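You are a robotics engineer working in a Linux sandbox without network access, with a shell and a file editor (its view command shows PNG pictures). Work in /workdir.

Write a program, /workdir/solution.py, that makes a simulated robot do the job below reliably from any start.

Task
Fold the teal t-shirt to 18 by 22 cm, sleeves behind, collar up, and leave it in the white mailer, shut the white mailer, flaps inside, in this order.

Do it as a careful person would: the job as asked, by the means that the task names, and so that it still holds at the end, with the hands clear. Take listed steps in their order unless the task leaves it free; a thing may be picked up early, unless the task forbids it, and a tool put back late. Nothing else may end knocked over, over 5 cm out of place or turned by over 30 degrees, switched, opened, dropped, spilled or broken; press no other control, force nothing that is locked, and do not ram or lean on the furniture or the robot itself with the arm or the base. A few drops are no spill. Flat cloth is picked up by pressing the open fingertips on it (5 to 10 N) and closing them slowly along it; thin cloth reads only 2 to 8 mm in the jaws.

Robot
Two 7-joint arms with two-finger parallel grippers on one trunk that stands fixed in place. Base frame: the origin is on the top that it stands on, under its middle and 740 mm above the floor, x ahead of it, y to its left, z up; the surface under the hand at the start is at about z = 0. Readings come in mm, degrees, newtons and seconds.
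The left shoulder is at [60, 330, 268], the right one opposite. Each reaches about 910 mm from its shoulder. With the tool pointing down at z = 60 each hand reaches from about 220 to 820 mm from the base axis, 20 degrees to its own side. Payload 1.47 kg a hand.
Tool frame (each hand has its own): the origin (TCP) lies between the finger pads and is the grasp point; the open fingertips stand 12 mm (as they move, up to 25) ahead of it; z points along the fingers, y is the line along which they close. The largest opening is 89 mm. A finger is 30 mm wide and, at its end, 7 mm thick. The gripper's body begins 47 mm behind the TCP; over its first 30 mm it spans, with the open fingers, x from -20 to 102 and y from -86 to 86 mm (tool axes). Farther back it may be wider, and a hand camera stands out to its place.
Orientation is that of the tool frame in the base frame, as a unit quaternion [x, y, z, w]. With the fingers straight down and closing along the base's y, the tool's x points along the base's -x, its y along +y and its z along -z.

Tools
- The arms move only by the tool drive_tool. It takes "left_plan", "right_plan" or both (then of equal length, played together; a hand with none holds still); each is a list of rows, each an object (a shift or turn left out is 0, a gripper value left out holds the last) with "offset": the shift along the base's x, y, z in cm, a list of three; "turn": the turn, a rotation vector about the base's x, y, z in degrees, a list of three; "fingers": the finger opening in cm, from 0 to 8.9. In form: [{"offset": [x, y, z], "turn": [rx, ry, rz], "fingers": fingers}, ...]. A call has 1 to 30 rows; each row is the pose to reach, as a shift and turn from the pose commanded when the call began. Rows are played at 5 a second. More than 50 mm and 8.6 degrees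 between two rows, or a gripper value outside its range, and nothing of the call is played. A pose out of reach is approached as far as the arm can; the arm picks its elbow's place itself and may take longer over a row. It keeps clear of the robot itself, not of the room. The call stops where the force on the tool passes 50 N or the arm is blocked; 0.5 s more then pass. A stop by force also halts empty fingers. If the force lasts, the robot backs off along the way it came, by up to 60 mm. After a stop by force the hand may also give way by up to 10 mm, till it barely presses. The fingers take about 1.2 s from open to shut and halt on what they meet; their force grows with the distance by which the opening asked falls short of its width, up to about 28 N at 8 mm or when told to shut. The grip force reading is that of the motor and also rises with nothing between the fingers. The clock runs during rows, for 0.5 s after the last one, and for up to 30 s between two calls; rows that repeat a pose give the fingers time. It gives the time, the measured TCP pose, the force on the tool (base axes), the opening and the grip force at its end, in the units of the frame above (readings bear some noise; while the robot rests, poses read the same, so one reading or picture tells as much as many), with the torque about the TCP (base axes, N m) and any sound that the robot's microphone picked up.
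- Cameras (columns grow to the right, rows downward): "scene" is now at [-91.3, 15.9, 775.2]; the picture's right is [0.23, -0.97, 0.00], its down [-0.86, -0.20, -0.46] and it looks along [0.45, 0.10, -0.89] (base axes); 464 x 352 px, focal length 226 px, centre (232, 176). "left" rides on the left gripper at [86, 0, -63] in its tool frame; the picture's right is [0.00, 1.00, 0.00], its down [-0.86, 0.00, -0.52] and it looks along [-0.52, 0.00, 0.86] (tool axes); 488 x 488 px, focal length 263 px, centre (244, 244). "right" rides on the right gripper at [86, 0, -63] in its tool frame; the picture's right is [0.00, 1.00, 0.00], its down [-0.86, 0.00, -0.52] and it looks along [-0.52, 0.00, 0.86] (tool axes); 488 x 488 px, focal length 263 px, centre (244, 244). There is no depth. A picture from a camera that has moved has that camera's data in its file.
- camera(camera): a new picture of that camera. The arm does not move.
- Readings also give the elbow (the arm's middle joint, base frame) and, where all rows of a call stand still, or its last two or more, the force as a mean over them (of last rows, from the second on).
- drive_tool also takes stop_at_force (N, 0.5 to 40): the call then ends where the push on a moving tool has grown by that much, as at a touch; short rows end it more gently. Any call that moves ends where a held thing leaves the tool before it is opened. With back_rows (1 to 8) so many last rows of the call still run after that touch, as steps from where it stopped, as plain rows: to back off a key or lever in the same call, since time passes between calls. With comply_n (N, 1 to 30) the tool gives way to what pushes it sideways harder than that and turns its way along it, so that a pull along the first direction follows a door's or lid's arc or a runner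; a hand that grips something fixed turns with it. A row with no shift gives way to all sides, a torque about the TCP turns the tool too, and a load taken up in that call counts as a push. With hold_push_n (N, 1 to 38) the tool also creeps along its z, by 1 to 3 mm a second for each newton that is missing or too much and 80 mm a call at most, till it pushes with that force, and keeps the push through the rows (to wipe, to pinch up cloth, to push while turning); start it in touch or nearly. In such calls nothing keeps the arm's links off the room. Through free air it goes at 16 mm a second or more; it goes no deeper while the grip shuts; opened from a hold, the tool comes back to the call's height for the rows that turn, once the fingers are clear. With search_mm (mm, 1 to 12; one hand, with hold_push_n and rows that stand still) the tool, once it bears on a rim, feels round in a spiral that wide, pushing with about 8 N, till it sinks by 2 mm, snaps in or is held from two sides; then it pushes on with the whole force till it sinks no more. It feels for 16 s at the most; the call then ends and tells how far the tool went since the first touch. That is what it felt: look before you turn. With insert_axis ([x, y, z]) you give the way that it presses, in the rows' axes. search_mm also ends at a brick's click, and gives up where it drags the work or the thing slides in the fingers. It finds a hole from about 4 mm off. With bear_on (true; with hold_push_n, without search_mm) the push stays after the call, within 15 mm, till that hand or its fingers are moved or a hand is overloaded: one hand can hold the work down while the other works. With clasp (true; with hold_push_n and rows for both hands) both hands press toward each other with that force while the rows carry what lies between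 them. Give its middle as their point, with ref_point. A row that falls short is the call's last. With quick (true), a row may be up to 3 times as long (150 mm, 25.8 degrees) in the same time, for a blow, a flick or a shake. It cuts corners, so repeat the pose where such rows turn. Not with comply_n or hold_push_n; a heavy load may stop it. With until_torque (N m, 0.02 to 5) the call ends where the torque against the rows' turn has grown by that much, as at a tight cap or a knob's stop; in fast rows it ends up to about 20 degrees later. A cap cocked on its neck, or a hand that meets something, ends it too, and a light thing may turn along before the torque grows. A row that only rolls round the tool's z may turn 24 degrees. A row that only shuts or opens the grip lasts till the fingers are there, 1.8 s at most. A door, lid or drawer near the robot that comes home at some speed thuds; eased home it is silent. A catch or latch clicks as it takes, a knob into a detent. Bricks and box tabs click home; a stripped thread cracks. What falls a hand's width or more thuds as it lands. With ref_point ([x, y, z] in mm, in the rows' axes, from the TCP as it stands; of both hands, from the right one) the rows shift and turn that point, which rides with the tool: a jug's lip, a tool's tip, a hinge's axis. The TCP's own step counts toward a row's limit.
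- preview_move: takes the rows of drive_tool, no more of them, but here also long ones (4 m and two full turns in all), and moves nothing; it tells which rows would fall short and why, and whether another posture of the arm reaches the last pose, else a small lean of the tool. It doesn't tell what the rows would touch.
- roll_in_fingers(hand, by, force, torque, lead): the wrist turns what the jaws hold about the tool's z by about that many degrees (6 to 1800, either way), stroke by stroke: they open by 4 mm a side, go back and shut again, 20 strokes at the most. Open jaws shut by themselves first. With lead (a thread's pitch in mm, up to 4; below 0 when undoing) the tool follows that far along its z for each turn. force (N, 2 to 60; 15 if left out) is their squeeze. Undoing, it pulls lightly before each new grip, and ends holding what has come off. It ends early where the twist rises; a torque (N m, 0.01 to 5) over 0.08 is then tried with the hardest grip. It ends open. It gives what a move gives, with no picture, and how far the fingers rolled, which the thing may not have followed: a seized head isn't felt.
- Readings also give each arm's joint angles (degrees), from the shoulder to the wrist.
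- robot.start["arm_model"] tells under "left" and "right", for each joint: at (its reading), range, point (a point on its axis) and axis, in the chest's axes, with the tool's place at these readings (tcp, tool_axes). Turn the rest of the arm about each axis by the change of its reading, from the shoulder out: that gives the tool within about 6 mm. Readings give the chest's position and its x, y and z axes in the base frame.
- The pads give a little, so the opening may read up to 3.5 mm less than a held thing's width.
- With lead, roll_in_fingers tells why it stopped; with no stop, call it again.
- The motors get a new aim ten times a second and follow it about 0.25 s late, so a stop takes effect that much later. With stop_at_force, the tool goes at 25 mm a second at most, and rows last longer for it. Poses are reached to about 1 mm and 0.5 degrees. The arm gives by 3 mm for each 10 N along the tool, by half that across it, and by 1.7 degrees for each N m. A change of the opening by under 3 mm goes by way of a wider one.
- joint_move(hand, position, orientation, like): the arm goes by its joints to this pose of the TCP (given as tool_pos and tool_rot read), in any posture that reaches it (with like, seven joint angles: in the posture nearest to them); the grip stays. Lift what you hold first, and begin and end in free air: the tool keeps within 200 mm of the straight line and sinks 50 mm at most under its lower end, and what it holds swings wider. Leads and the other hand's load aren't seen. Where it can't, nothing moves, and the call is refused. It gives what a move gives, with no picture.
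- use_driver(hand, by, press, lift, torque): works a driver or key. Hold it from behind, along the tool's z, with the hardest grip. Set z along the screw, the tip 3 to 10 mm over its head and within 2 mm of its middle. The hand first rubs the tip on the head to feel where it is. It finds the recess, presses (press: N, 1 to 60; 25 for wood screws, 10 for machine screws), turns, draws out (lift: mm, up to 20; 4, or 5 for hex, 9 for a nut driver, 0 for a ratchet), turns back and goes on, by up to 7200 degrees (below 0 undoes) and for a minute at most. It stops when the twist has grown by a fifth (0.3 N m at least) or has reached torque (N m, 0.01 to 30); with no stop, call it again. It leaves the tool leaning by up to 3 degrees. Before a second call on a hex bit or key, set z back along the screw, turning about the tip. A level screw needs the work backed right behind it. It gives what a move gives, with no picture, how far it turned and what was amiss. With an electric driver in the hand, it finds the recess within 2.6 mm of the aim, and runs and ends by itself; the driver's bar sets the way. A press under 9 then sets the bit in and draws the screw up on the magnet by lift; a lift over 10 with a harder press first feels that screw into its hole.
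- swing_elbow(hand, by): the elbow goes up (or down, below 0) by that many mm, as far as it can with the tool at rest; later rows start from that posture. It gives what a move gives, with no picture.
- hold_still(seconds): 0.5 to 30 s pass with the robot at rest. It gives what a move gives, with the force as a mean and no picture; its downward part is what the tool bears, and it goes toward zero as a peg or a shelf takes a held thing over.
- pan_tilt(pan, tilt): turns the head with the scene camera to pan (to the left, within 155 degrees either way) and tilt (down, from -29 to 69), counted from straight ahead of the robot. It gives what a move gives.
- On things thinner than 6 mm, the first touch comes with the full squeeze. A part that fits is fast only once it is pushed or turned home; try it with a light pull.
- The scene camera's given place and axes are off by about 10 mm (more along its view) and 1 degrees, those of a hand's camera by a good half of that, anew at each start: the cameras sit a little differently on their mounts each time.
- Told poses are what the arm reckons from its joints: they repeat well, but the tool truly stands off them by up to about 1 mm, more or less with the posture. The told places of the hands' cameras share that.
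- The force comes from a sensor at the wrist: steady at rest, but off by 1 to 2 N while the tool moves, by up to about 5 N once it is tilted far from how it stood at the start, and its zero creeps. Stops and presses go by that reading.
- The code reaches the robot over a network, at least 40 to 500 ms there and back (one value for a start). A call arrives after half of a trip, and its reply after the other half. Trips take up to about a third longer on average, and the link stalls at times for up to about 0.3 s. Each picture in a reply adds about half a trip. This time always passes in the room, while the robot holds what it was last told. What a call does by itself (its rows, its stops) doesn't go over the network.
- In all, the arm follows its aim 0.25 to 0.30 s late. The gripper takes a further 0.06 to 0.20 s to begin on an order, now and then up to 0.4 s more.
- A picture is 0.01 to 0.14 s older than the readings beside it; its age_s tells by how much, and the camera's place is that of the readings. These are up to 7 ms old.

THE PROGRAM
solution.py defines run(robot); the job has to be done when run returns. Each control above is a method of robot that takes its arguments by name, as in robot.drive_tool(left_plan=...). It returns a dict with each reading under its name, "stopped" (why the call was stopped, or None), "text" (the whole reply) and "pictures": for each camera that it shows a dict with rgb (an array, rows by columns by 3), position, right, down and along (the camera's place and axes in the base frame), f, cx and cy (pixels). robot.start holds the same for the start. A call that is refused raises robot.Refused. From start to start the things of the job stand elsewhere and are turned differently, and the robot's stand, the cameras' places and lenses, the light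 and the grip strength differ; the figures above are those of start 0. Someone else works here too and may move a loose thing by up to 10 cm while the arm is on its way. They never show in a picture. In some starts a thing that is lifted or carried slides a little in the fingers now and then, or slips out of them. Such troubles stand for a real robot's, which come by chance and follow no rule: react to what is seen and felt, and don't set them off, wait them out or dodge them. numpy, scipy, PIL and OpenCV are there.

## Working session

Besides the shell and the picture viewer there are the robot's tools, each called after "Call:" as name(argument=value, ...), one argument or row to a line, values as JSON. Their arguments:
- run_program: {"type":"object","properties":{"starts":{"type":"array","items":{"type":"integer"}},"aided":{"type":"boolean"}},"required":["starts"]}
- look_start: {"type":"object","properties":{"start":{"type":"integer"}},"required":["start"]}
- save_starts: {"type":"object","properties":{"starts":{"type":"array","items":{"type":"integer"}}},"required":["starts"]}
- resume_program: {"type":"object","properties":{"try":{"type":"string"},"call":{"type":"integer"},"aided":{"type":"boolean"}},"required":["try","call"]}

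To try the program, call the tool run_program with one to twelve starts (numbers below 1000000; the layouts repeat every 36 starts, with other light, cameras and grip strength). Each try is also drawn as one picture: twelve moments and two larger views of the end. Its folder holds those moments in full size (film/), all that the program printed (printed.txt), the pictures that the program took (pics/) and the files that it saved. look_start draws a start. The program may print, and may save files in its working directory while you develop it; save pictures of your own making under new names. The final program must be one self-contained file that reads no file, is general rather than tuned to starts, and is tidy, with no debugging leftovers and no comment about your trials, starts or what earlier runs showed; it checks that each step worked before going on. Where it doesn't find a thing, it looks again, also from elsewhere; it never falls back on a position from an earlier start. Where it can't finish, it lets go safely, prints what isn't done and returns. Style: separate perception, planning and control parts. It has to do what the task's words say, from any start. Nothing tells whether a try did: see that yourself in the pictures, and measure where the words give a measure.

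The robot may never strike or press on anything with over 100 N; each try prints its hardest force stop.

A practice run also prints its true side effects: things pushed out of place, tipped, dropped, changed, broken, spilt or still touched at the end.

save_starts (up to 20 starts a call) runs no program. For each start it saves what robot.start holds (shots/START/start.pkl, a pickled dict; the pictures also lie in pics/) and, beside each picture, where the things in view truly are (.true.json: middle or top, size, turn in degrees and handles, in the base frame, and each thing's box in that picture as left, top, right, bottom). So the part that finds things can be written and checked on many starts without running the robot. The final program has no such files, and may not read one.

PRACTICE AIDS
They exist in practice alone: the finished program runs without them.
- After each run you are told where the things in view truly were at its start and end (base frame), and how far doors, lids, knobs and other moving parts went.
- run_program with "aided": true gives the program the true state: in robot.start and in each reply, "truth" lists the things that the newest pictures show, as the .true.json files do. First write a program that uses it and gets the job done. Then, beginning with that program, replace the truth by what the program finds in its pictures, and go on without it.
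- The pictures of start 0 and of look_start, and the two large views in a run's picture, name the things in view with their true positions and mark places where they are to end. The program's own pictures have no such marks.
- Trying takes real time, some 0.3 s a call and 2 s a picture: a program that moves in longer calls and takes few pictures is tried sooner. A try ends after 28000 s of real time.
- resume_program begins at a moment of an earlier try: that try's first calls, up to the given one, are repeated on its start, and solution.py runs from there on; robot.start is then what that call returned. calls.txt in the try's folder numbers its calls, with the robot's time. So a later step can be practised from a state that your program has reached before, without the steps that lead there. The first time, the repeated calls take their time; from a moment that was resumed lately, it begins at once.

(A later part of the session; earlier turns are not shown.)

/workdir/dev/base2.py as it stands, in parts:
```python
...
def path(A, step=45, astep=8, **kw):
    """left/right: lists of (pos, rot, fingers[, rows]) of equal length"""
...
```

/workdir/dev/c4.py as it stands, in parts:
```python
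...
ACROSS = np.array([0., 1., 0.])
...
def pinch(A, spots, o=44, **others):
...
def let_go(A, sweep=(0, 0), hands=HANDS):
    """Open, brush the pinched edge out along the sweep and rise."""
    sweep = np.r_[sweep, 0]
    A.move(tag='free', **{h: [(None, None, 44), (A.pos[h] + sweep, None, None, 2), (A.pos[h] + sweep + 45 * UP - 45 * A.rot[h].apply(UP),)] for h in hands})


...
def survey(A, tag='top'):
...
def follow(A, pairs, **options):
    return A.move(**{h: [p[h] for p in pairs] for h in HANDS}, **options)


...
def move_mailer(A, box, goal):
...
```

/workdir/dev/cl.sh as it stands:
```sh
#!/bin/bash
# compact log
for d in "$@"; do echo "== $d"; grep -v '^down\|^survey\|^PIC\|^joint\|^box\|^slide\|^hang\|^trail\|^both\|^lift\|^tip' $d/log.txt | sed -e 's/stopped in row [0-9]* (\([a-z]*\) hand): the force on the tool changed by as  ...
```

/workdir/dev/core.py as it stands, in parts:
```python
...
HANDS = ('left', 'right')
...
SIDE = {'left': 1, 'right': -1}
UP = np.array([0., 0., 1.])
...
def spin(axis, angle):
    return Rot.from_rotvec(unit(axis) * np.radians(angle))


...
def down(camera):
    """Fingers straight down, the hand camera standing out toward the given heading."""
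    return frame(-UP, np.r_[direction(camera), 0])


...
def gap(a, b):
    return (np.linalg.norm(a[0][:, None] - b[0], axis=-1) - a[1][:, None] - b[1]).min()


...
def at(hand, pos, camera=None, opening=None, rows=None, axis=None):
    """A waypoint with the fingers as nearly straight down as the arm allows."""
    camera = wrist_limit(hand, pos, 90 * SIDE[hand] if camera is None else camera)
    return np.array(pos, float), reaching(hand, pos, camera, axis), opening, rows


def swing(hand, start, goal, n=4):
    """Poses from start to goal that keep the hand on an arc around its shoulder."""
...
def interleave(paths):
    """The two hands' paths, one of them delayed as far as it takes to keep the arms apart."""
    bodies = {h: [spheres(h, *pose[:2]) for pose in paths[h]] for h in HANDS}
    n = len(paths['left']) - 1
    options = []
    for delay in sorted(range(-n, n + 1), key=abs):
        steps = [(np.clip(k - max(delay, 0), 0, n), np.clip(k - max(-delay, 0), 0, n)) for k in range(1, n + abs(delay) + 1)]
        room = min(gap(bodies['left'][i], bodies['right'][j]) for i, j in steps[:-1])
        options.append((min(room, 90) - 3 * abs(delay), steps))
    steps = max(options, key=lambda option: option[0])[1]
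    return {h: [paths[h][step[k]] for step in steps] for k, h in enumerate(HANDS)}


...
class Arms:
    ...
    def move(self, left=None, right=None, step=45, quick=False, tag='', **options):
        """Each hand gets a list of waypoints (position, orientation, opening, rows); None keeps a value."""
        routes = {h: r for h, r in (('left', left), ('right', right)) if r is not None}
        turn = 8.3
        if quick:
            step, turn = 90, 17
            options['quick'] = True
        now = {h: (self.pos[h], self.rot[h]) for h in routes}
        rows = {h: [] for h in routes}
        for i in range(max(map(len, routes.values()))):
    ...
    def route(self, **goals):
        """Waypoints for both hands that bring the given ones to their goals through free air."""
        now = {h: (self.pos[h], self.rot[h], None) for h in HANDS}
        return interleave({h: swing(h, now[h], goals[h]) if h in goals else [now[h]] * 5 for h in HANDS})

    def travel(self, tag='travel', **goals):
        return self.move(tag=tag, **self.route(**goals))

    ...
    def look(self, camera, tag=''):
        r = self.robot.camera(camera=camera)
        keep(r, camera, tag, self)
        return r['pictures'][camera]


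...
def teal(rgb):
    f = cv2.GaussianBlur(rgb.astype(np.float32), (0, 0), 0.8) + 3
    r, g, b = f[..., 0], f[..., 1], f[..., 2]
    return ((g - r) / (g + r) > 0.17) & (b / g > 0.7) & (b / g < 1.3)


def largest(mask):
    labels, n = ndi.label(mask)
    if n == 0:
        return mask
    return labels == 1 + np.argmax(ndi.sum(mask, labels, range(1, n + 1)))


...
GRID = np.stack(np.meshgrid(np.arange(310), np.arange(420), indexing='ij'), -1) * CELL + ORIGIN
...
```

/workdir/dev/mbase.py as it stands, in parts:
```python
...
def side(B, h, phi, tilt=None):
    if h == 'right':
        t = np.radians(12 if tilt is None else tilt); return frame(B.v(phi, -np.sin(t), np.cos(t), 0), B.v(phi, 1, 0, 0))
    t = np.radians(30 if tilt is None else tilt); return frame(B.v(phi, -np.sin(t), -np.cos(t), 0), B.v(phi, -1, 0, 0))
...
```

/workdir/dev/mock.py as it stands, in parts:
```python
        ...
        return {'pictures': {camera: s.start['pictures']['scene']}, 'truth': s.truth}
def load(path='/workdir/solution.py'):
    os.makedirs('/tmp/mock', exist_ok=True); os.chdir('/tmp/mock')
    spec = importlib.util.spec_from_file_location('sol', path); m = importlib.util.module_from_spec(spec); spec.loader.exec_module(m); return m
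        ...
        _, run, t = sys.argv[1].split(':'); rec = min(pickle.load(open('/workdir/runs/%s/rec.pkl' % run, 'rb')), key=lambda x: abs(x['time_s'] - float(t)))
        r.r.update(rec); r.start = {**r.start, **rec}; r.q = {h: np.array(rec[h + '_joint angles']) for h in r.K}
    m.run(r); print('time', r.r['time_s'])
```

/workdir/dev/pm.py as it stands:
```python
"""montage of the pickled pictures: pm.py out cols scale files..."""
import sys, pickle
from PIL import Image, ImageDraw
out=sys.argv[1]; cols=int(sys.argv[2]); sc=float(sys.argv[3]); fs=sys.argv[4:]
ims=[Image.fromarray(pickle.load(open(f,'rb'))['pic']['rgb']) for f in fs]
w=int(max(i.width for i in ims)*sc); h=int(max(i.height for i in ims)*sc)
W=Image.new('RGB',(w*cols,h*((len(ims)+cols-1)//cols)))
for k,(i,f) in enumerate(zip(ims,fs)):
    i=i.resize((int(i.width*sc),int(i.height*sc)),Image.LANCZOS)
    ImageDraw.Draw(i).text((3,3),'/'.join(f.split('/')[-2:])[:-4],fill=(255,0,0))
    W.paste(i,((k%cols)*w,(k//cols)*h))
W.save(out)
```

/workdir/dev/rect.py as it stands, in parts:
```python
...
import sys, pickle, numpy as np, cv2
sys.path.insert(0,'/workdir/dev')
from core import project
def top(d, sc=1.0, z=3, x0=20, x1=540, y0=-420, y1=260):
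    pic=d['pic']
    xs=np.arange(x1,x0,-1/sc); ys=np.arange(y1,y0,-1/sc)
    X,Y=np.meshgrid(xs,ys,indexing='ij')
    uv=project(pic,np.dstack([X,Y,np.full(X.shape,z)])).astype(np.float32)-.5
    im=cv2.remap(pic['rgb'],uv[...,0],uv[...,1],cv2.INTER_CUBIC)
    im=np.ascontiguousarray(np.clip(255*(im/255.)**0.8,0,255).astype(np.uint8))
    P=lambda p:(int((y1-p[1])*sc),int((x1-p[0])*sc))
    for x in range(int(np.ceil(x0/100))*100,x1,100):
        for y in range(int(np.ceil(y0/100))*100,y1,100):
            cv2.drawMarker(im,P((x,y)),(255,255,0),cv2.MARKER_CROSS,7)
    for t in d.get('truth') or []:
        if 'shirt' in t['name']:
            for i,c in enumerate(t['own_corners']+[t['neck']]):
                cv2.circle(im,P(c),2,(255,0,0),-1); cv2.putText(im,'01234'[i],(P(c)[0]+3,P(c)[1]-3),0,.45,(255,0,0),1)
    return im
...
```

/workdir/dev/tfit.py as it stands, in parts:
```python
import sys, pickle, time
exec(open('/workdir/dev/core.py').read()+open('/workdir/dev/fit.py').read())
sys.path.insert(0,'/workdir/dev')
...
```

```bash
cd /workdir; python3 - <<'E'
s=open('dev/core.py').read()
s=s.replace('''    steps = max(options, key=lambda option: option[0])[1]
    return {h: [paths[h][step[k]] for step in steps] for k, h in enumerate(HANDS)}
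''','''    room, steps = max(options, key=lambda option: option[0])
    return room, {h: [paths[h][step[k]] for step in steps] for k, h in enumerate(HANDS)}


def plan_route(start, goals):
    """Waypoints for both hands through free air; where the direct way is tight, by way of each arm's own side."""
    def leg(a, b):
        return interleave({h: swing(h, a[h], b[h]) if a[h] is not b[h] else [a[h]] * 5 for h in HANDS})
    goals = {**start, **goals}
    best = leg(start, goals)
    for h in HANDS:
        if best[0] < 40 and goals[h] is not start[h]:
            via = {**goals, h: at(h, [390, 250 * SIDE[h], 300], 30 * SIDE[h])}
            first, second = leg(start, via), leg(via, goals)
            room = min(first[0], second[0]) - 20
            if room > best[0]:
                best = room, {k: first[1][k] + second[1][k] for k in HANDS}
    return best[1]
''')
s=s.replace('''        now = {h: (self.pos[h], self.rot[h], None) for h in HANDS}
        return interleave({h: swing(h, now[h], goals[h]) if h in goals else [now[h]] * 5 for h in HANDS})''','''        return plan_route({h: (self.pos[h], self.rot[h], None) for h in HANDS}, goals)''')
s=s.replace('''        """Waypoints for both hands that bring the given ones to their goals through free air."""\n''','')
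s=s.replace('''        steps = [(np.clip(k - max(delay, 0), 0, n), np.clip(k - max(-delay, 0), 0, n)) for k in range(1, n + abs(delay) + 1)]
        room = min(gap(bodies['left'][i], bodies['right'][j]) for i, j in steps[:-1])''','''        steps = [(np.clip(k - max(delay, 0), 0, n), np.clip(k - max(-delay, 0), 0, n)) for k in range(1, n + abs(delay) + 1)]
        room = min(gap(bodies['left'][i], bodies['right'][j]) for i, j in steps[:-1])''')
open('dev/core.py','w').write(s)
m=open('dev/mock.py').read()
m=m.replace("r.r.update(rec);","rec['stopped'] = None; r.r.update(rec);")
open('dev/mock.py','w').write(m)
E
cat dev/core.py dev/dbg.py dev/fit.py dev/c4.py > solution.py; python3 dev/mock.py 0:015_start0:88 /tmp/syn/q_right_{flat,s1,s2,half}.pkl; cat /tmp/mock/log.txt | cut -c1-110 | grep  'down\|survey\|view' | sed 's/ F0,0,0//g; s/real.*//'; grep -n . runs/015_start0/calls.txt | sed -n 20,28p
```

```text
t105 row 4/5 arms gap 29 f1/j7 [427. -78. 128.] [182.  -4. 128.]
jm left [ 13. -25.   0. 126.   0.  79.  73.] []
t123 row 4/5 arms gap 35 j7/f1 [182. -22. 128.] [412.  41. 128.]
t130 row 15/20 arms gap 32 j7/j7 [168.  42.  86.] [168. -74.  86.]
t135 row 0/1 arms gap 32 j7/j7 [168.  42.  24.] [168. -74.  24.]
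t136 row 2/12 arms gap 32 j7/j7 [215.  42. 113.] [215. -74. 113.]
t139 row 3/5 arms gap 32 j7/j7 [504.  42.  91.] [504. -74.  91.]
jm left [ 13. -25.   0. 126.   0.  79.  73.] []
time 174.89999999999995
survey t97  L 400,250,320 F0,-2,-0 o44.0 R 296,-40,403 F0,2,-0 o89.0 
down t101  L 427,212,24 F0,-2,-0 o44.0 R 182,130,24 F0,2,-0 o44.0 
survey t110  L 400,250,320 F0,-2,-0 o44.0 R 296,-40,403 F0,2,-0 o89.0 
down t119  L 182,-162,24 F0,-2,-0 o44.0 R 412,-238,24 F0,2,-0 o44.0 
survey t130  L 400,250,320 F0,-2,-0 o44.0 R 296,-40,403 F0,2,-0 o89.0 
down t135  L 168,42,24 F0,-2,-0 o44.0 R 168,-74,24 F0,2,-0 o44.0 
survey t144  L 400,250,320 F0,-2,-0 o44.0 R 296,-40,403 F0,2,-0 o89.0 
down t158  L 500,560,380 F0,-2,-0 o44.0 R 351,-16,23 F0,2,-0 o50.0 
view t175  L 440,315,380 F0,-2,-0 o89.0 R 350,-50,300 F0,2,-0 o89.0 
20:20 72.7 s camera
21:21 79.7 s drive_tool
22:22 81.6 s drive_tool
23:23 85.7 s drive_tool
24:24 87.6 s drive_tool
25:25 87.9 s camera
26:26 93.6 s drive_tool
27:27 99.1 s drive_tool
28:28 99.4 s camera
```

Call:
resume_program(
  try="015_start0",
  call=24,
  aided=true,
)

```text
start 0: the program ran to its end; ended at 196 s after 36 calls; force stops 0; side effects: none; picture: runs/016_start0/film.png
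truly, at the start (base frame, mm): white mailer inside top [284.0, 312.0, 3.0], turned 81.0 degrees; teal t-shirt middle [178.0, -54.0, 26.0], its own corners (two of the hem, then the upper outer ends) [[160.0, -46.0, 1.0], [194.0, -105.0, 1.0], [216.0, -141.0, 5.0], [112.0, 19.0, 1.0]], the middle of its top edge [178.0, -169.0, 1.0], 24% lying open; white mailer middle [288.0, 311.0, 2.0], turned 81.0 degrees; white mailer right lid wing middle [201.0, 482.0, 180.0], turned to -0.0 degrees (shut 90.0, open 0.0); white mailer tuck flap middle [176.0, 330.0, 310.0], turned to 0.0 degrees (shut 90.0, open 0.0); white mailer left lid wing middle [150.0, 178.0, 180.0], turned to -0.0 degrees (shut 90.0, open 0.0); white mailer left wall top middle [265.0, 173.0, 60.0], turned to 89.6 degrees (shut 90.0, open 0.0); white mailer right wall top middle [311.0, 449.0, 60.0], turned to 89.6 degrees (shut 90.0, open 0.0); white mailer left outer wall middle [265.0, 169.0, 31.0], turned to 89.5 degrees (shut 90.0, open 0.0); white mailer right outer wall middle [311.0, 453.0, 31.0], turned to 89.5 degrees (shut 90.0, open 0.0); white mailer right inner wall middle [310.0, 446.0, 31.0], turned to 89.7 degrees (shut 90.0, open 0.0); white mailer lid middle [176.0, 330.0, 172.0], turned to -0.0 degrees (shut 90.0, open 0.0); white mailer front wall middle [400.0, 292.0, 30.0], turned to 90.0 degrees (shut 90.0, open 0.0); pencil tin middle [345.0, 710.0, 8.0], turned 86.0 degrees; cable box middle [265.0, 710.0, 9.0], turned 90.0 degrees; card pack middle [180.0, 710.0, 9.0], turned 93.0 degrees
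truly, at the end (base frame, mm): white mailer inside top [351.0, 322.0, 3.0], turned 90.0 degrees; teal t-shirt middle [334.0, 278.0, 22.0], its own corners (two of the hem, then the upper outer ends) [[286.0, 387.0, 17.0], [342.0, 389.0, 20.0], [313.0, 305.0, 28.0], [364.0, 278.0, 16.0]], the middle of its top edge [327.0, 388.0, 34.0], 22% lying open; white mailer middle [355.0, 322.0, 2.0], turned 90.0 degrees; white mailer tuck flap middle [238.0, 323.0, 310.0], turned to -0.0 degrees (shut 90.0, open 0.0); white mailer left lid wing middle [238.0, 169.0, 180.0], turned to -0.0 degrees (shut 90.0, open 0.0); white mailer lid middle [240.0, 323.0, 172.0], turned to -0.7 degrees (shut 90.0, open 0.0); white mailer right lid wing middle [240.0, 477.0, 180.0], turned to -0.0 degrees (shut 90.0, open 0.0); white mailer left wall top middle [354.0, 182.0, 60.0], turned to 89.6 degrees (shut 90.0, open 0.0); white mailer front wall middle [469.0, 321.0, 30.0], turned to 89.6 degrees (shut 90.0, open 0.0); white mailer left outer wall middle [354.0, 179.0, 31.0], turned to 89.5 degrees (shut 90.0, open 0.0); white mailer left inner wall middle [354.0, 186.0, 31.0], turned to 89.7 degrees (shut 90.0, open 0.0); white mailer right wall top middle [356.0, 462.0, 60.0], turned to 89.6 degrees (shut 90.0, open 0.0); white mailer right inner wall middle [356.0, 459.0, 31.0], turned to 89.7 degrees (shut 90.0, open 0.0); white mailer right outer wall middle [356.0, 466.0, 31.0], turned to 89.5 degrees (shut 90.0, open 0.0); white mailer back wall middle [241.0, 323.0, 31.0], turned to 89.9 degrees (shut 90.0, open 0.0)
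truly, parts that move: white mailer right lid wing turns from 90 (shut) to 0 (open) degrees: -0 at the start, -0 to -0 on the way, -0 at the end; white mailer tuck flap turns from 90 (shut) to 0 (open) degrees: 0 at the start, 0 to 0 on the way, -0 at the end; white mailer left lid wing turns from 90 (shut) to 0 (open) degrees: -0 at the start, -0 to -0 on the way, -0 at the end; white mailer left wall top turns from 90 (shut) to 0 (open) degrees: 89.6 at the start, 89.6 to 89.6 on the way, 89.6 at the end; white mailer right wall top turns from 90 (shut) to 0 (open) degrees: 89.6 at the start, 89.6 to 89.6 on the way, 89.6 at the end; white mailer left outer wall turns from 90 (shut) to 0 (open) degrees: 89.5 at the start, 89.5 to 89.5 on the way, 89.5 at the end; white mailer right outer wall turns from 90 (shut) to 0 (open) degrees: 89.5 at the start, 89.5 to 89.5 on the way, 89.5 at the end; white mailer right inner wall turns from 90 (shut) to 0 (open) degrees: 89.7 at the start, 89.7 to 89.7 on the way, 89.7 at the end
```

```bash
cd /workdir; d=$(ls -d runs/016*); dev/cl.sh $d; grep PIC $d/log.txt | cut -c1-170; tail -1 $d/log.txt
```

```text
== runs/016_start0
lay t93  L 170,124,38 F0,-0,-0 o3.6 R 170,-154,38 F0,-0,0 o2.8
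free t95  L 149,124,128 F-0,1,-1 o43.7 R 154,-154,127 F1,-0,-0 o43.7
FIT 0.46 359,-11,92,-179,-507 print 0.0 missing 7408
SIDE 361,-13,91 end 433 edges [(80, 207, 205), (125, 200, 212), (220, 155, 155), (300, 155, 155), (405, 152, 152)]
shut t110  L 442,174,28 F-1,-2,10 o4.8 R 160,127,27 F1,-1,6 o5.3
side t113  L 441,-9,38 F-0,0,-0 o4.8 R 160,28,38 F0,0,0 o3.1
free t116  L 441,-34,128 F-0,-0,-0 o43.7 R 160,2,128 F0,-0,0 o43.1
SIDE 362,-0,91 end 437 edges [(80, 201, 77), (125, 233, 75), (220, 156, 74), (300, 155, 71), (409, 156, 66)]
shut t127  L 161,-147,28 F0,1,8 o2.8 R 446,-218,28 F0,1,8 o3.1
side t131  L 159,-71,38 F0,-0,1 o2.8 R 442,1,38 F0,-0,0 o3.1
free t134  L 160,-47,128 F-0,-0,0 o44.0 R 441,26,129 F0,-0,0 o43.1
HALF 363,-31,90 [(60, 83, 85), (140, 86, 84), (220, 87, 87), (300, 85, 87), (360, 84, 84)] v 41..445
shut t146  L 140,21,29 F2,-1,11 o3.6 R 145,-88,28 F2,-0,9 o3.9
half t151  L 549,30,46 F-0,-1,0 o3.1 R 544,-88,46 F0,1,-0 o3.9
free t154  L 564,29,136 F-0,0,0 o43.1 R 559,-87,137 F0,-0,0 o44.0
STACK [(60, 95, 83), (120, 98, 86), (180, 98, 82)] v 32..200
shut t175  L 500,560,380 F-0,0,0 o44.0 R 391,-27,32 F0,-2,16 o8.7
raise t178  L 500,560,380 F-0,0,-0 o44.0 R 472,-30,270 F1,-1,-1 o8.1
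carry t184  L 500,560,380 F0,-0,-0 o44.0 R 345,394,312 F0,-0,-1 o7.6
load t188  L 500,560,380 F0,-0,-0 o44.0 R 344,237,62 F0,0,0 o7.6
off t192  L 500,560,380 F0,-0,-0 o44.0 R 424,164,261 F-0,-0,-0 o88.8
view t196  L 440,316,380 F-0,-0,-0 o88.8 R 349,-50,301 F-0,-0,-0 o88.8
PIC 1 right top 145,-153,23|138,132,17|476,167,25|464,-229,11 neck 511,1,-51 open 0.86 top 26.0 box 363,448,2 85.0
PIC 2 right side1 138,-142,19|140,2,17|488,-25,22|463,-221,10 neck 514,16,-47 open 0.64 top 41.0 box 363,448,2 85.0
PIC 3 right side2 137,-43,17|140,-13,17|487,-41,19|457,9,16 neck 515,-9,-46 open 0.44 top 32.0 box 363,448,2 85.0
PIC 4 scene half 554,-51,48|553,-15,29|483,-36,17|455,14,10 neck 515,-6,-39 open 0.23 top 53.0 box 363,448,2 85.0
PIC 5 right half 521,-60,-77|515,13,-71|486,-36,16|458,14,10 neck 506,-6,-44 open 0.21 top 35.0 box 363,448,2 85.0
PIC 6 scene carry 499,-73,49|491,-15,59|483,-40,162|476,10,187 neck 443,-20,82 open 0.09 top 275.0 box 355,322,2 90.0
PIC 7 scene carry 295,429,94|331,424,98|320,432,211|371,417,226 neck 340,470,136 open 0.09 top 319.0 box 355,322,2 90.0
PIC 8 scene load 288,386,19|342,388,21|314,304,28|363,278,16 neck 329,389,40 open 0.18 top 76.0 box 355,322,2 90.0
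PIC 9 left box 286,387,17|342,389,20|313,305,28|364,278,16 neck 327,388,34 open 0.22 top 61.0 box 355,322,2 90.0
PIC 9 left box 286,387,17|342,389,20|313,305,28|364,278,16 neck 327,388,34 open 0.22 top 61.0 box 355,322,2 90.0
```

```bash
cd /workdir; sed -i 's/x0=20, x1=540/x0=40, x1=580/' dev/rect.py; python3 dev/rect.py pics/m.png 2 0.9 runs/016_start0/p*right_*.pkl; python3 dev/pm.py pics/m2.png 3 1.2 runs/016_start0/p0[46789]*.pkl
```

```text
(no output)
```

View /workdir/pics/m.png

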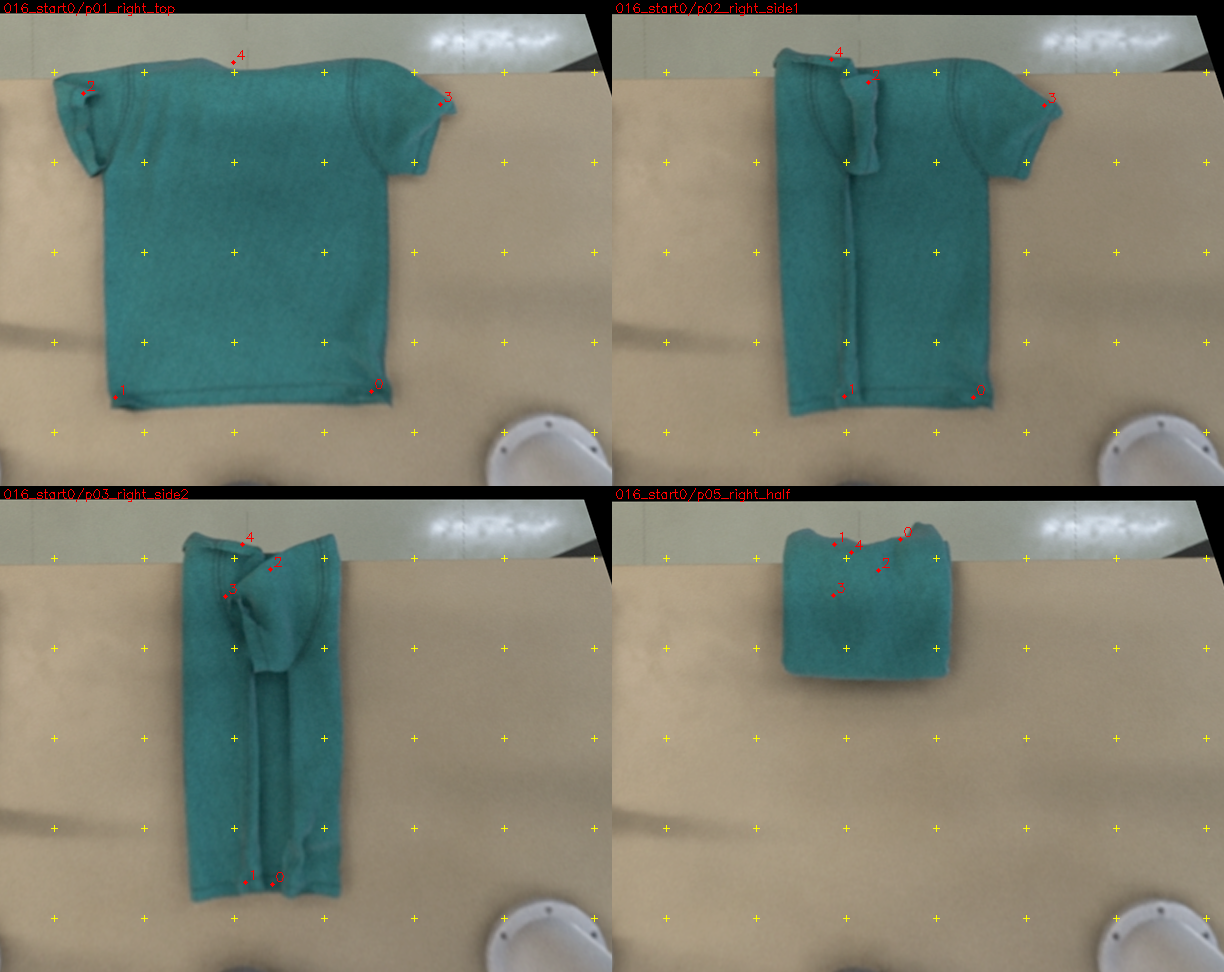

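View /workdir/pics/m2.png

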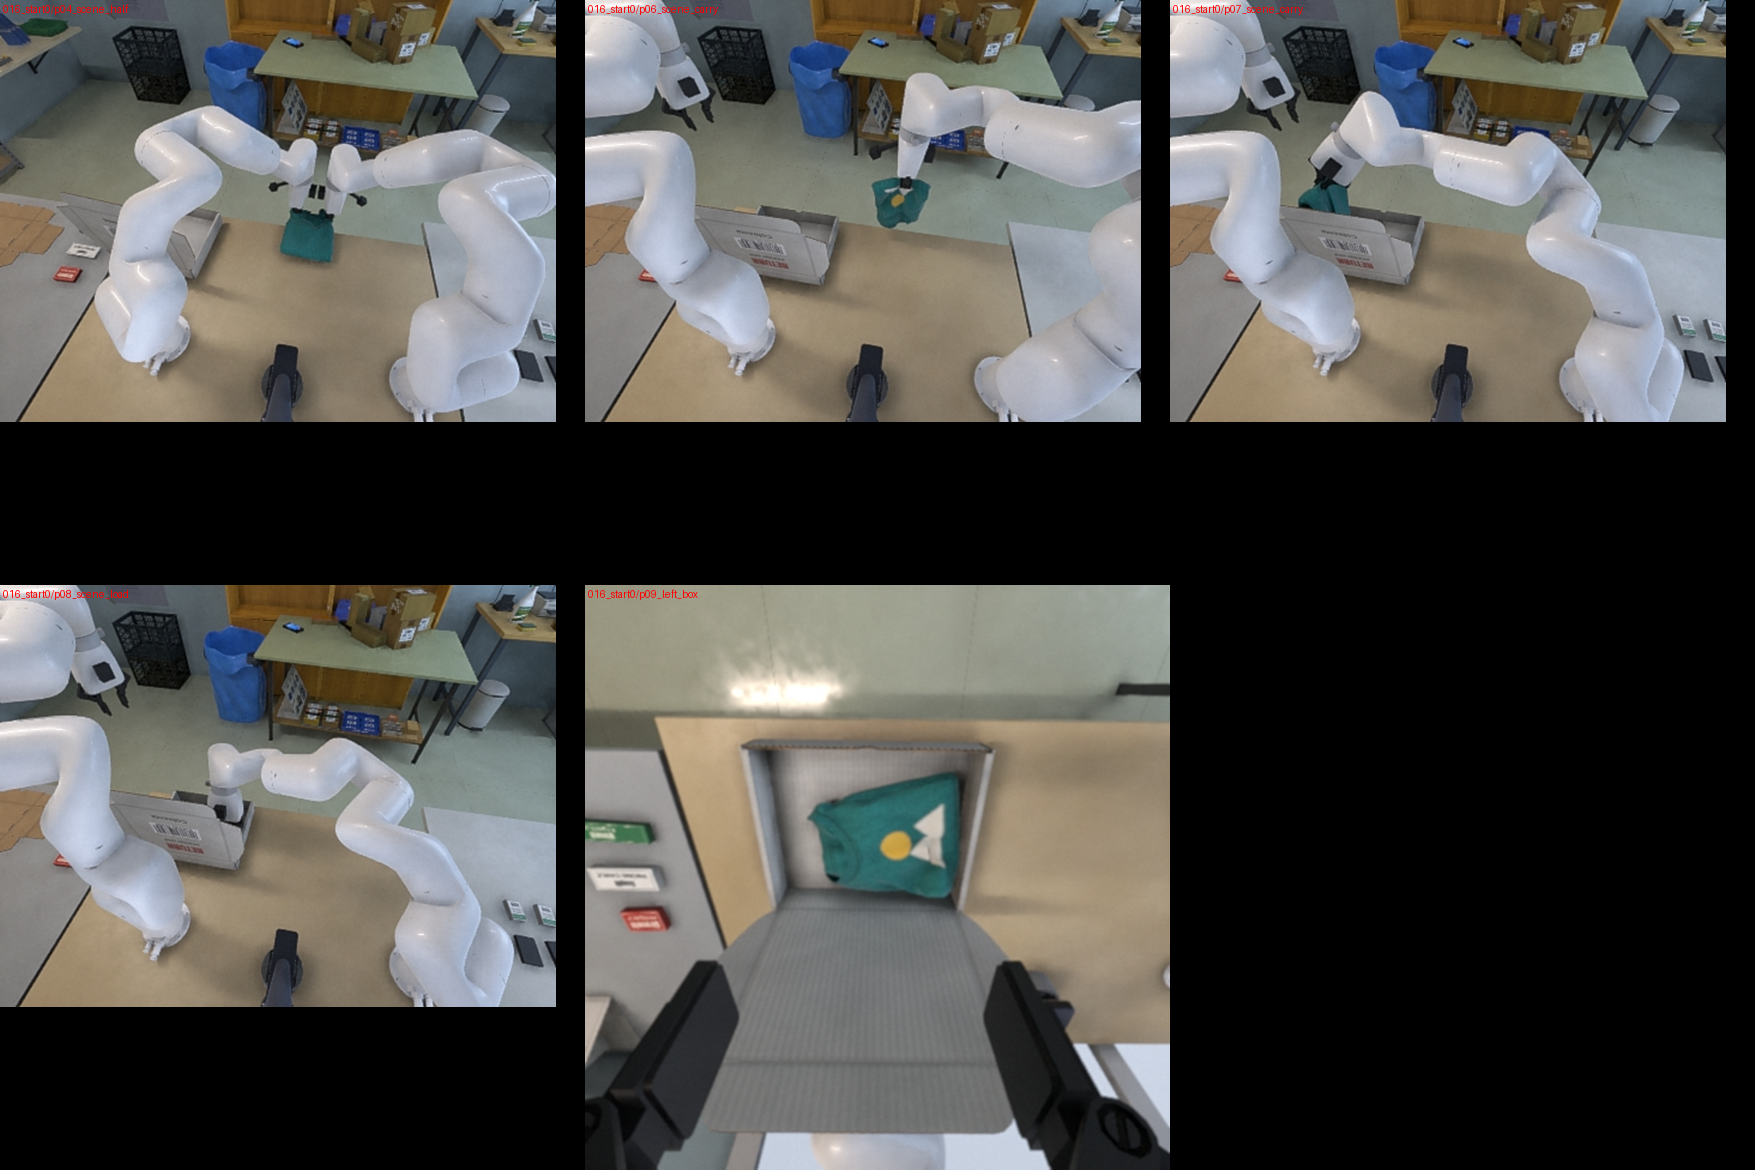

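```bash
cd /workdir; cat > dev/inbox.py <<'E'
"""rectified view of the shirt in the mailer: inbox.py out files..."""
import sys,pickle,numpy as np,cv2
sys.path.insert(0,'/workdir/dev')
from rect import top
from core import teal,largest
ims=[]
for f in sys.argv[2:]:
    d=pickle.load(open(f,'rb')); p=d['pic']['position']; y=int(round(p[1]/10)*10); sc=1.5
    im=top(d,sc,z=18,x0=210,x1=500,y0=y-170,y1=y+170)
    raw=top({'pic':d['pic']},sc,z=18,x0=210,x1=500,y0=y-170,y1=y+170)
    c=max(cv2.findContours(largest(teal((255*(raw/255.)**1.25).astype(np.uint8))).astype(np.uint8),cv2.RETR_EXTERNAL,cv2.CHAIN_APPROX_NONE)[0],key=len)
    r=cv2.minAreaRect(c); cv2.polylines(im,[cv2.boxPoints(r).astype(np.int32)],True,(255,0,255),1)
    t='%.0f x %.0f fill %.2f'%(*sorted(np.array(r[1])/sc),cv2.contourArea(c)/np.prod(r[1])); print(f,t)
    cv2.putText(im,f.split('/')[-2]+' '+t,(3,14),0,.5,(255,0,0),1); ims.append(im)
n=min(3,len(ims))
while len(ims)%n: ims.append(ims[0]*0)
cv2.imwrite(sys.argv[1],np.vstack([np.hstack(ims[i:i+n]) for i in range(0,len(ims),n)])[...,::-1])
E
python3 dev/inbox.py pics/m.png runs/016_start0/p09_left_box.pkl; python3 - <<'E'
import pickle,cv2,numpy as np
a=cv2.imread('/workdir/pics/m.png')
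p=pickle.load(open('/workdir/runs/016_start0/p06_scene_carry.pkl','rb'))['pic']['rgb'][125:205,225:305]
b=cv2.resize(p,(a.shape[0],a.shape[0]),interpolation=cv2.INTER_CUBIC)[...,::-1]
cv2.imwrite('/workdir/pics/m.png',np.hstack([a,b]))
d=pickle.load(open('/workdir/runs/016_start0/p09_left_box.pkl','rb'))
print([t for t in d['truth'] if 'shirt' in t['name']])
E
cat runs/016_start0/calls.txt | tr '\n' ';' | sed 's/drive_tool/d/g'
```

```text
runs/016_start0/p09_left_box.pkl 200 x 208 fill 0.80
[{'name': 'teal t-shirt', 'centre': [334.0, 278.0, 22.0], 'corners': [[431.0, 207.0, 21.0], [373.0, 407.0, 27.0], [278.0, 385.0, 11.0], [266.0, 195.0, 36.0]], 'top_z': 61.0, 'own_corners': [[286.0, 387.0, 17.0], [342.0, 389.0, 20.0], [313.0, 305.0, 28.0], [364.0, 278.0, 16.0]], 'lies_open': 0.22, 'neck': [327.0, 388.0, 34.0]}]
1 4.2 s joint_move;2 6.5 s joint_move;3 8.0 s pan_tilt;4 8.3 s camera;5 13.2 s d;6 17.9 s d;7 22.0 s d;8 22.4 s camera;9 29.0 s d;10 34.9 s d;11 41.8 s d;12 45.2 s d;13 45.6 s camera;14 48.7 s d;15 54.6 s d;16 58.5 s d;17 61.2 s d;18 66.5 s d;19 72.4 s d;20 72.7 s camera;21 79.7 s d;22 81.6 s d;23 85.7 s d;24 87.6 s d;25 92.9 s d;26 95.4 s d;27 98.9 s d;28 99.2 s camera;29 104.1 s d;30 110.0 s d;31 113.3 s d;32 115.8 s d;33 118.9 s d;34 119.2 s camera;35 125.3 s d;36 127.2 s d;37 130.7 s d;38 133.5 s d;39 138.8 s d;40 139.2 s camera;41 144.2 s d;42 146.1 s d;43 151.2 s d;44 151.5 s camera;45 154.5 s d;46 158.2 s d;47 158.6 s camera;48 163.4 s d;49 167.9 s d;50 172.4 s d;51 175.4 s d;52 178.1 s d;53 178.4 s camera;54 183.7 s d;55 184.0 s camera;56 188.1 s d;57 188.4 s camera;58 192.2 s d;59 195.6 s d;60 196.1 s camera;
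```

View /workdir/pics/m.png

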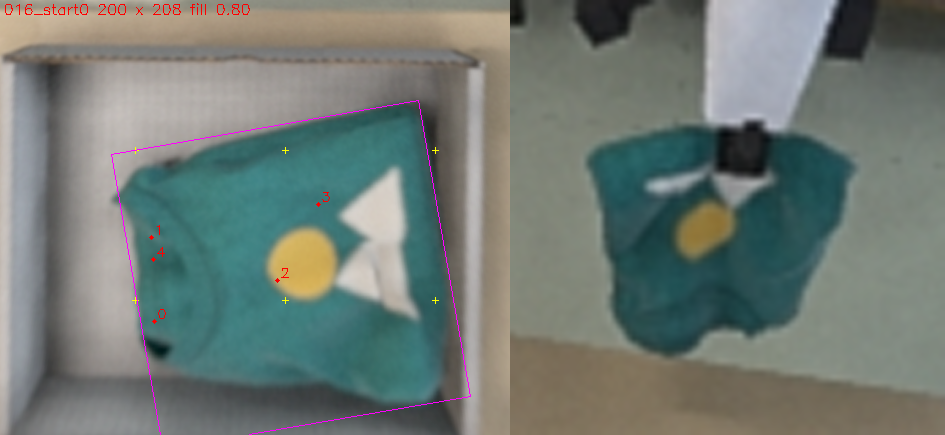

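```bash
cd /workdir; python3 - <<'E'
s=open('dev/c4.py').read()
a=s.index('def load(')
open('dev/c4lib.py','w').write(s[:a])
E
cat > dev/x1.py <<'E'
def load2(A, mask, box):
    P = GRID[mask]
    x0 = np.percentile(P[:, 0], 0.3)
    xs = {'right': x0 + 36, 'left': x0 + 184}
    splay = {'right': -12, 'left': 8}
    goals, descents = {}, {}
    for h in HANDS:
        y = np.percentile(P[np.abs(P[:, 0] - xs[h]) < 15, 1], 99.5) - 16
        R = spin(ACROSS, splay[h]) * down(0)
        z, x = R.apply(UP), R.apply([1, 0, 0])
        g = np.array([xs[h], y, 0]) - 23 * z + [0, 0, 15 * abs(x[2]) + 1.5]
        goals[h] = g + [0, 0, 100], R, 48
        descents[h] = [(g + [0, 0, 25], None, 48, 2), (g + [0, 0, 5], None, 48, 1), (g, None, 48, 2)]
    routes = A.route(**goals)
    A.move(tag='down', **{h: routes[h] + descents[h] for h in HANDS})
    A.move(tag='shut', **{h: [(None, None, 0)] for h in HANDS})
    mid, span = (A.pos['left'] + A.pos['right']) / 2, np.linalg.norm(A.pos['left'] - A.pos['right'])
    def pair(c, turn, tilt=0, extra=0):
        Q = spin(UP, turn)
        return {h: (np.array(c, float) + Q.apply([SIDE[h] * span / 2, 0, 0]), Q * spin([1, 0, 0], tilt) * spin(ACROSS, splay[h] - (extra if h == 'right' else 0)) * down(0)) for h in HANDS}
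    x, y = box
    follow(A, [pair(mid + [0, -25, 80], 0), pair(mid + [0, -90, 200], 0), pair([420, -20, 270], 45), pair([420, 60, 280], 90)], tag='raise', step=30)
    A.look('scene', 'carry')
    way = [(40, 280, 20), (-60, 250, 45), (-92, 185, 55), (-85, 150, 55), (-40, 110, 42), (20, 70, 25), (56, 50, 12)]
    follow(A, [pair([x + X, y, z], 90, tilt, 10) for X, z, tilt in way], tag='load', step=25)
    A.look('scene', 'load')
    A.move(tag='off', step=25, **{h: [(None, None, 36), (A.pos[h] + [12, 0, 20],), (A.pos[h] + [25, 0, 130],)] for h in HANDS})
    A.travel(tag='view', left=at('left', [440, y, 380], 0, 89), right=at('right', [350, -50, 300], 0))
    A.look('left', 'box')


def run(robot):
    A = Arms(robot)
    if 'MOCK' in globals(): MOCK.box = 364, 449, 85
    pinch(A, {'right': (np.array([385., -26]), 90)}, 50)
    A.move(tag='pull', step=20, right=[([295, -26, 34],)])
    let_go(A, (-10, 0), ['right'])
    move_mailer(A, ([363, 449], 85.5), ([355, 330], 90))
    _, mask, _ = survey(A, 'half')
    load2(A, mask, [355, 336])
E
cat dev/core.py dev/dbg.py dev/fit.py dev/c4lib.py dev/x1.py > solution.py; python3 dev/mock.py 0:016_start0:158 /tmp/syn/p_right_half.pkl; cat /tmp/mock/log.txt | cut -c1-110 | sed 's/ F[-0-9]*,[-0-9]*,[-0-9]*//g; s/real.*//'
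```

```text
t181 row 10/20 arms gap 33 g1/cam [463.  -4. 248.] [330. -59. 248.]
t186 row 19/30 lid gap 2 right tip [263. 414. 185.] [263. 258. 185.]
time 198.69999999999993
down t162  L 400,250,320 o43.1 R 385,-26,23 o50.0 
shut t163  L 400,250,320 o43.1 R 385,-26,23 o4.0 
pull t165  L 400,250,320 o43.1 R 295,-26,34 o4.0 
free t167  L 400,250,320 o43.1 R 285,-26,124 o44.0 
box t170  L 477,440,60 o4.0 R 285,-26,124 o44.0 
slide t173  L 470,330,300 o44.0 R 285,-26,124 o44.0 
survey t176  L 400,250,320 o44.0 R 296,-40,403 o89.0 
PIC 1 right half 160,-46,1|194,-105,1|216,-141,5|112,19,1 neck 178,-169,1 open 0.24 top 73.0 box 288,311,2 81.
down t180  L 451,46,26 o48.0 R 295,48,27 o48.0 
shut t181  L 451,46,26 o4.0 R 295,48,27 o4.0 
raise t186  L 420,138,280 o4.0 R 420,-18,280 o4.0 
PIC 2 scene carry 160,-46,1|194,-105,1|216,-141,5|112,19,1 neck 178,-169,1 open 0.24 top 73.0 box 288,311,2 81
load t192  L 411,414,50 o4.0 R 411,258,50 o4.0 
PIC 3 scene load 160,-46,1|194,-105,1|216,-141,5|112,19,1 neck 178,-169,1 open 0.24 top 73.0 box 288,311,2 81.
off t195  L 436,414,180 o36.0 R 436,258,180 o36.0 
view t199  L 440,336,380 o89.0 R 350,-50,300 o36.0 
PIC 4 left box 160,-46,1|194,-105,1|216,-141,5|112,19,1 neck 178,-169,1 open 0.24 top 73.0 box 288,311,2 81.0
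```

```bash
cd /workdir; python3 - <<'E'
s=open('dev/x1.py').read()
s=s.replace("""        return {h: (np.array(c, float) + Q.apply([SIDE[h] * span / 2, 0, 0]), Q * spin([1, 0, 0], tilt) * spin(ACROSS, splay[h] - (extra if h == 'right' else 0)) * down(0)) for h in HANDS}""",
"""        R = {h: Q * spin([1, 0, 0], tilt) * spin(ACROSS, splay[h] - (extra if h == 'right' else 0)) * down(0) for h in HANDS}
        return {h: (np.array(c, float) + Q.apply([SIDE[h] * span / 2, 0, 0]) - 22 * R[h].apply(UP), R[h]) for h in HANDS}""")
s=s.replace("mid, span = (A.pos['left'] + A.pos['right']) / 2, np.linalg.norm(A.pos['left'] - A.pos['right'])","tips = [A.pos[h] + 22 * A.rot[h].apply(UP) for h in HANDS]\n    mid, span = np.mean(tips, 0), np.linalg.norm(tips[0] - tips[1]) + 4")
s=s.replace("pair([420, -20, 270], 45), pair([420, 60, 280], 90)","pair([420, -20, 240], 45), pair([420, 60, 260], 90)")
s=s.replace("[(40, 280, 20), (-60, 250, 45), (-92, 185, 55), (-85, 150, 55), (-40, 110, 42), (20, 70, 25), (56, 50, 12)]","[(40, 260, 20), (-60, 225, 45), (-92, 170, 55), (-86, 135, 55), (-45, 92, 42), (12, 50, 25), (50, 28, 12)]")
open('dev/x1.py','w').write(s)
E
cat dev/core.py dev/dbg.py dev/fit.py dev/c4lib.py dev/x1.py > solution.py; python3 dev/mock.py 0:016_start0:158 /tmp/syn/p_right_half.pkl
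```

```text
time 198.69999999999993
```

Call:
resume_program(
  try="016_start0",
  call=46,
  aided=true,
)

```text
start 0: the program ran to its end; ended at 210 s after 17 calls; force stops 0; side effects: none; picture: runs/017_start0/film.png
truly, at the start (base frame, mm): white mailer inside top [284.0, 312.0, 3.0], turned 81.0 degrees; teal t-shirt middle [178.0, -54.0, 26.0], its own corners (two of the hem, then the upper outer ends) [[160.0, -46.0, 1.0], [194.0, -105.0, 1.0], [216.0, -141.0, 5.0], [112.0, 19.0, 1.0]], the middle of its top edge [178.0, -169.0, 1.0], 24% lying open; white mailer middle [288.0, 311.0, 2.0], turned 81.0 degrees; white mailer right lid wing middle [201.0, 482.0, 180.0], turned to -0.0 degrees (shut 90.0, open 0.0); white mailer tuck flap middle [176.0, 330.0, 310.0], turned to 0.0 degrees (shut 90.0, open 0.0); white mailer left lid wing middle [150.0, 178.0, 180.0], turned to -0.0 degrees (shut 90.0, open 0.0); white mailer left wall top middle [265.0, 173.0, 60.0], turned to 89.6 degrees (shut 90.0, open 0.0); white mailer right wall top middle [311.0, 449.0, 60.0], turned to 89.6 degrees (shut 90.0, open 0.0); white mailer left outer wall middle [265.0, 169.0, 31.0], turned to 89.5 degrees (shut 90.0, open 0.0); white mailer right outer wall middle [311.0, 453.0, 31.0], turned to 89.5 degrees (shut 90.0, open 0.0); white mailer right inner wall middle [310.0, 446.0, 31.0], turned to 89.7 degrees (shut 90.0, open 0.0); white mailer lid middle [176.0, 330.0, 172.0], turned to -0.0 degrees (shut 90.0, open 0.0); white mailer front wall middle [400.0, 292.0, 30.0], turned to 90.0 degrees (shut 90.0, open 0.0); pencil tin middle [345.0, 710.0, 8.0], turned 86.0 degrees; cable box middle [265.0, 710.0, 9.0], turned 90.0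 degrees; card pack middle [180.0, 710.0, 9.0], turned 93.0 degrees
truly, at the end (base frame, mm): white mailer inside top [350.0, 336.0, 3.0], turned 90.0 degrees; teal t-shirt middle [348.0, 322.0, 18.0], its own corners (two of the hem, then the upper outer ends) [[268.0, 432.0, 6.0], [373.0, 442.0, 14.0], [290.0, 331.0, 28.0], [302.0, 360.0, 5.0]], the middle of its top edge [351.0, 409.0, 12.0], 28% lying open; white mailer middle [354.0, 336.0, 2.0], turned 90.0 degrees; white mailer tuck flap middle [237.0, 336.0, 310.0], turned to -0.0 degrees (shut 90.0, open 0.0); white mailer left lid wing middle [237.0, 182.0, 180.0], turned to -0.0 degrees (shut 90.0, open 0.0); white mailer lid middle [239.0, 336.0, 172.0], turned to -0.7 degrees (shut 90.0, open 0.0); white mailer right lid wing middle [240.0, 491.0, 180.0], turned to -0.0 degrees (shut 90.0, open 0.0); white mailer left wall top middle [353.0, 195.0, 60.0], turned to 89.6 degrees (shut 90.0, open 0.0); white mailer front wall middle [469.0, 335.0, 30.0], turned to 89.5 degrees (shut 90.0, open 0.0); white mailer right wall top middle [356.0, 476.0, 60.0], turned to 89.6 degrees (shut 90.0, open 0.0); white mailer left outer wall middle [353.0, 192.0, 31.0], turned to 89.5 degrees (shut 90.0, open 0.0); white mailer left inner wall middle [353.0, 199.0, 31.0], turned to 89.7 degrees (shut 90.0, open 0.0); white mailer right inner wall middle [355.0, 472.0, 31.0], turned to 89.7 degrees (shut 90.0, open 0.0); white mailer right outer wall middle [356.0, 479.0, 31.0], turned to 89.5 degrees (shut 90.0, open 0.0); white mailer back wall middle [240.0, 336.0, 31.0], turned to 89.9 degrees (shut 90.0, open 0.0)
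truly, parts that move: white mailer right lid wing turns from 90 (shut) to 0 (open) degrees: -0 at the start, -0 to -0 on the way, -0 at the end; white mailer tuck flap turns from 90 (shut) to 0 (open) degrees: 0 at the start, 0 to 0 on the way, -0 at the end; white mailer left lid wing turns from 90 (shut) to 0 (open) degrees: -0 at the start, -0 to -0 on the way, -0 at the end; white mailer left wall top turns from 90 (shut) to 0 (open) degrees: 89.6 at the start, 89.6 to 89.6 on the way, 89.6 at the end; white mailer right wall top turns from 90 (shut) to 0 (open) degrees: 89.6 at the start, 89.6 to 89.6 on the way, 89.6 at the end; white mailer left outer wall turns from 90 (shut) to 0 (open) degrees: 89.5 at the start, 89.5 to 89.5 on the way, 89.5 at the end; white mailer right outer wall turns from 90 (shut) to 0 (open) degrees: 89.5 at the start, 89.5 to 89.5 on the way, 89.5 at the end; white mailer right inner wall turns from 90 (shut) to 0 (open) degrees: 89.7 at the start, 89.7 to 89.7 on the way, 89.7 at the end
```

```bash
cd /workdir; d=$(ls -d runs/017*); dev/cl.sh $d; grep PIC $d/log.txt | cut -c1-170; tail -2 $d/log.txt | head -1; python3 dev/inbox.py pics/a.png $d/*left_box.pkl; python3 dev/rect.py pics/b.png 1 0.8 $d/*right_half.pkl; python3 dev/pm.py pics/c.png 2 1.2 $d/*scene*.pkl; python3 - <<'E'
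import cv2,numpy as np
a,b,c=[cv2.imread('pics/%s.png'%k) for k in 'abc']
W=np.zeros((435+c.shape[0],1120,3),np.uint8); W[:a.shape[0],:a.shape[1]]=a; W[:b.shape[0],520:520+b.shape[1]]=b; W[435:,:c.shape[1]]=c; cv2.imwrite('pics/m.png',W)
E
```

```text
== runs/017_start0
shut t165  L 400,250,320 F-0,-0,0 o43.1 R 391,-23,32 F3,-1,15 o8.7
pull t167  L 401,250,320 F-0,-0,0 o43.1 R 296,-25,35 F1,-1,3 o8.4
free t170  L 401,250,320 F0,0,0 o43.1 R 285,-26,125 F0,-0,-0 o44.5
shut t189  L 459,45,32 F-0,-1,8 o5.6 R 303,52,33 F0,-3,12 o5.3
raise t194  L 420,139,281 F-0,-2,-0 o4.8 R 420,-20,282 F0,0,-1 o4.8
load t202  L 410,415,49 F-0,-2,-0 o4.8 R 410,252,48 F-0,1,-0 o4.8
off t205  L 434,414,179 F-0,-0,-1 o35.6 R 435,252,178 F0,-1,-1 o35.6
view t210  L 440,336,380 F0,-0,-0 o88.5 R 351,-50,300 F0,-1,-0 o35.6
PIC 1 right half 496,-63,5|491,3,2|386,-39,13|362,13,10 neck 456,-13,2 open 0.27 top 42.0 box 354,336,2 90.0
PIC 2 scene carry 408,160,63|422,163,212|422,60,129|428,64,178 neck 413,131,199 open 0.1 top 292.0 box 354,336,2 90.0
PIC 3 scene load 269,432,6|367,439,15|292,331,29|302,361,6 neck 353,408,20 open 0.23 top 60.0 box 354,336,2 90.0
PIC 4 left box 268,432,6|373,442,14|290,331,28|302,360,5 neck 351,409,12 open 0.28 top 47.0 box 354,336,2 90.0
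view t210  L 440,336,380 F0,-0,-0 o88.5 R 351,-50,300 F0,-1,-0 o35.6 real1054
runs/017_start0/p04_left_box.pkl 203 x 221 fill 0.80
```

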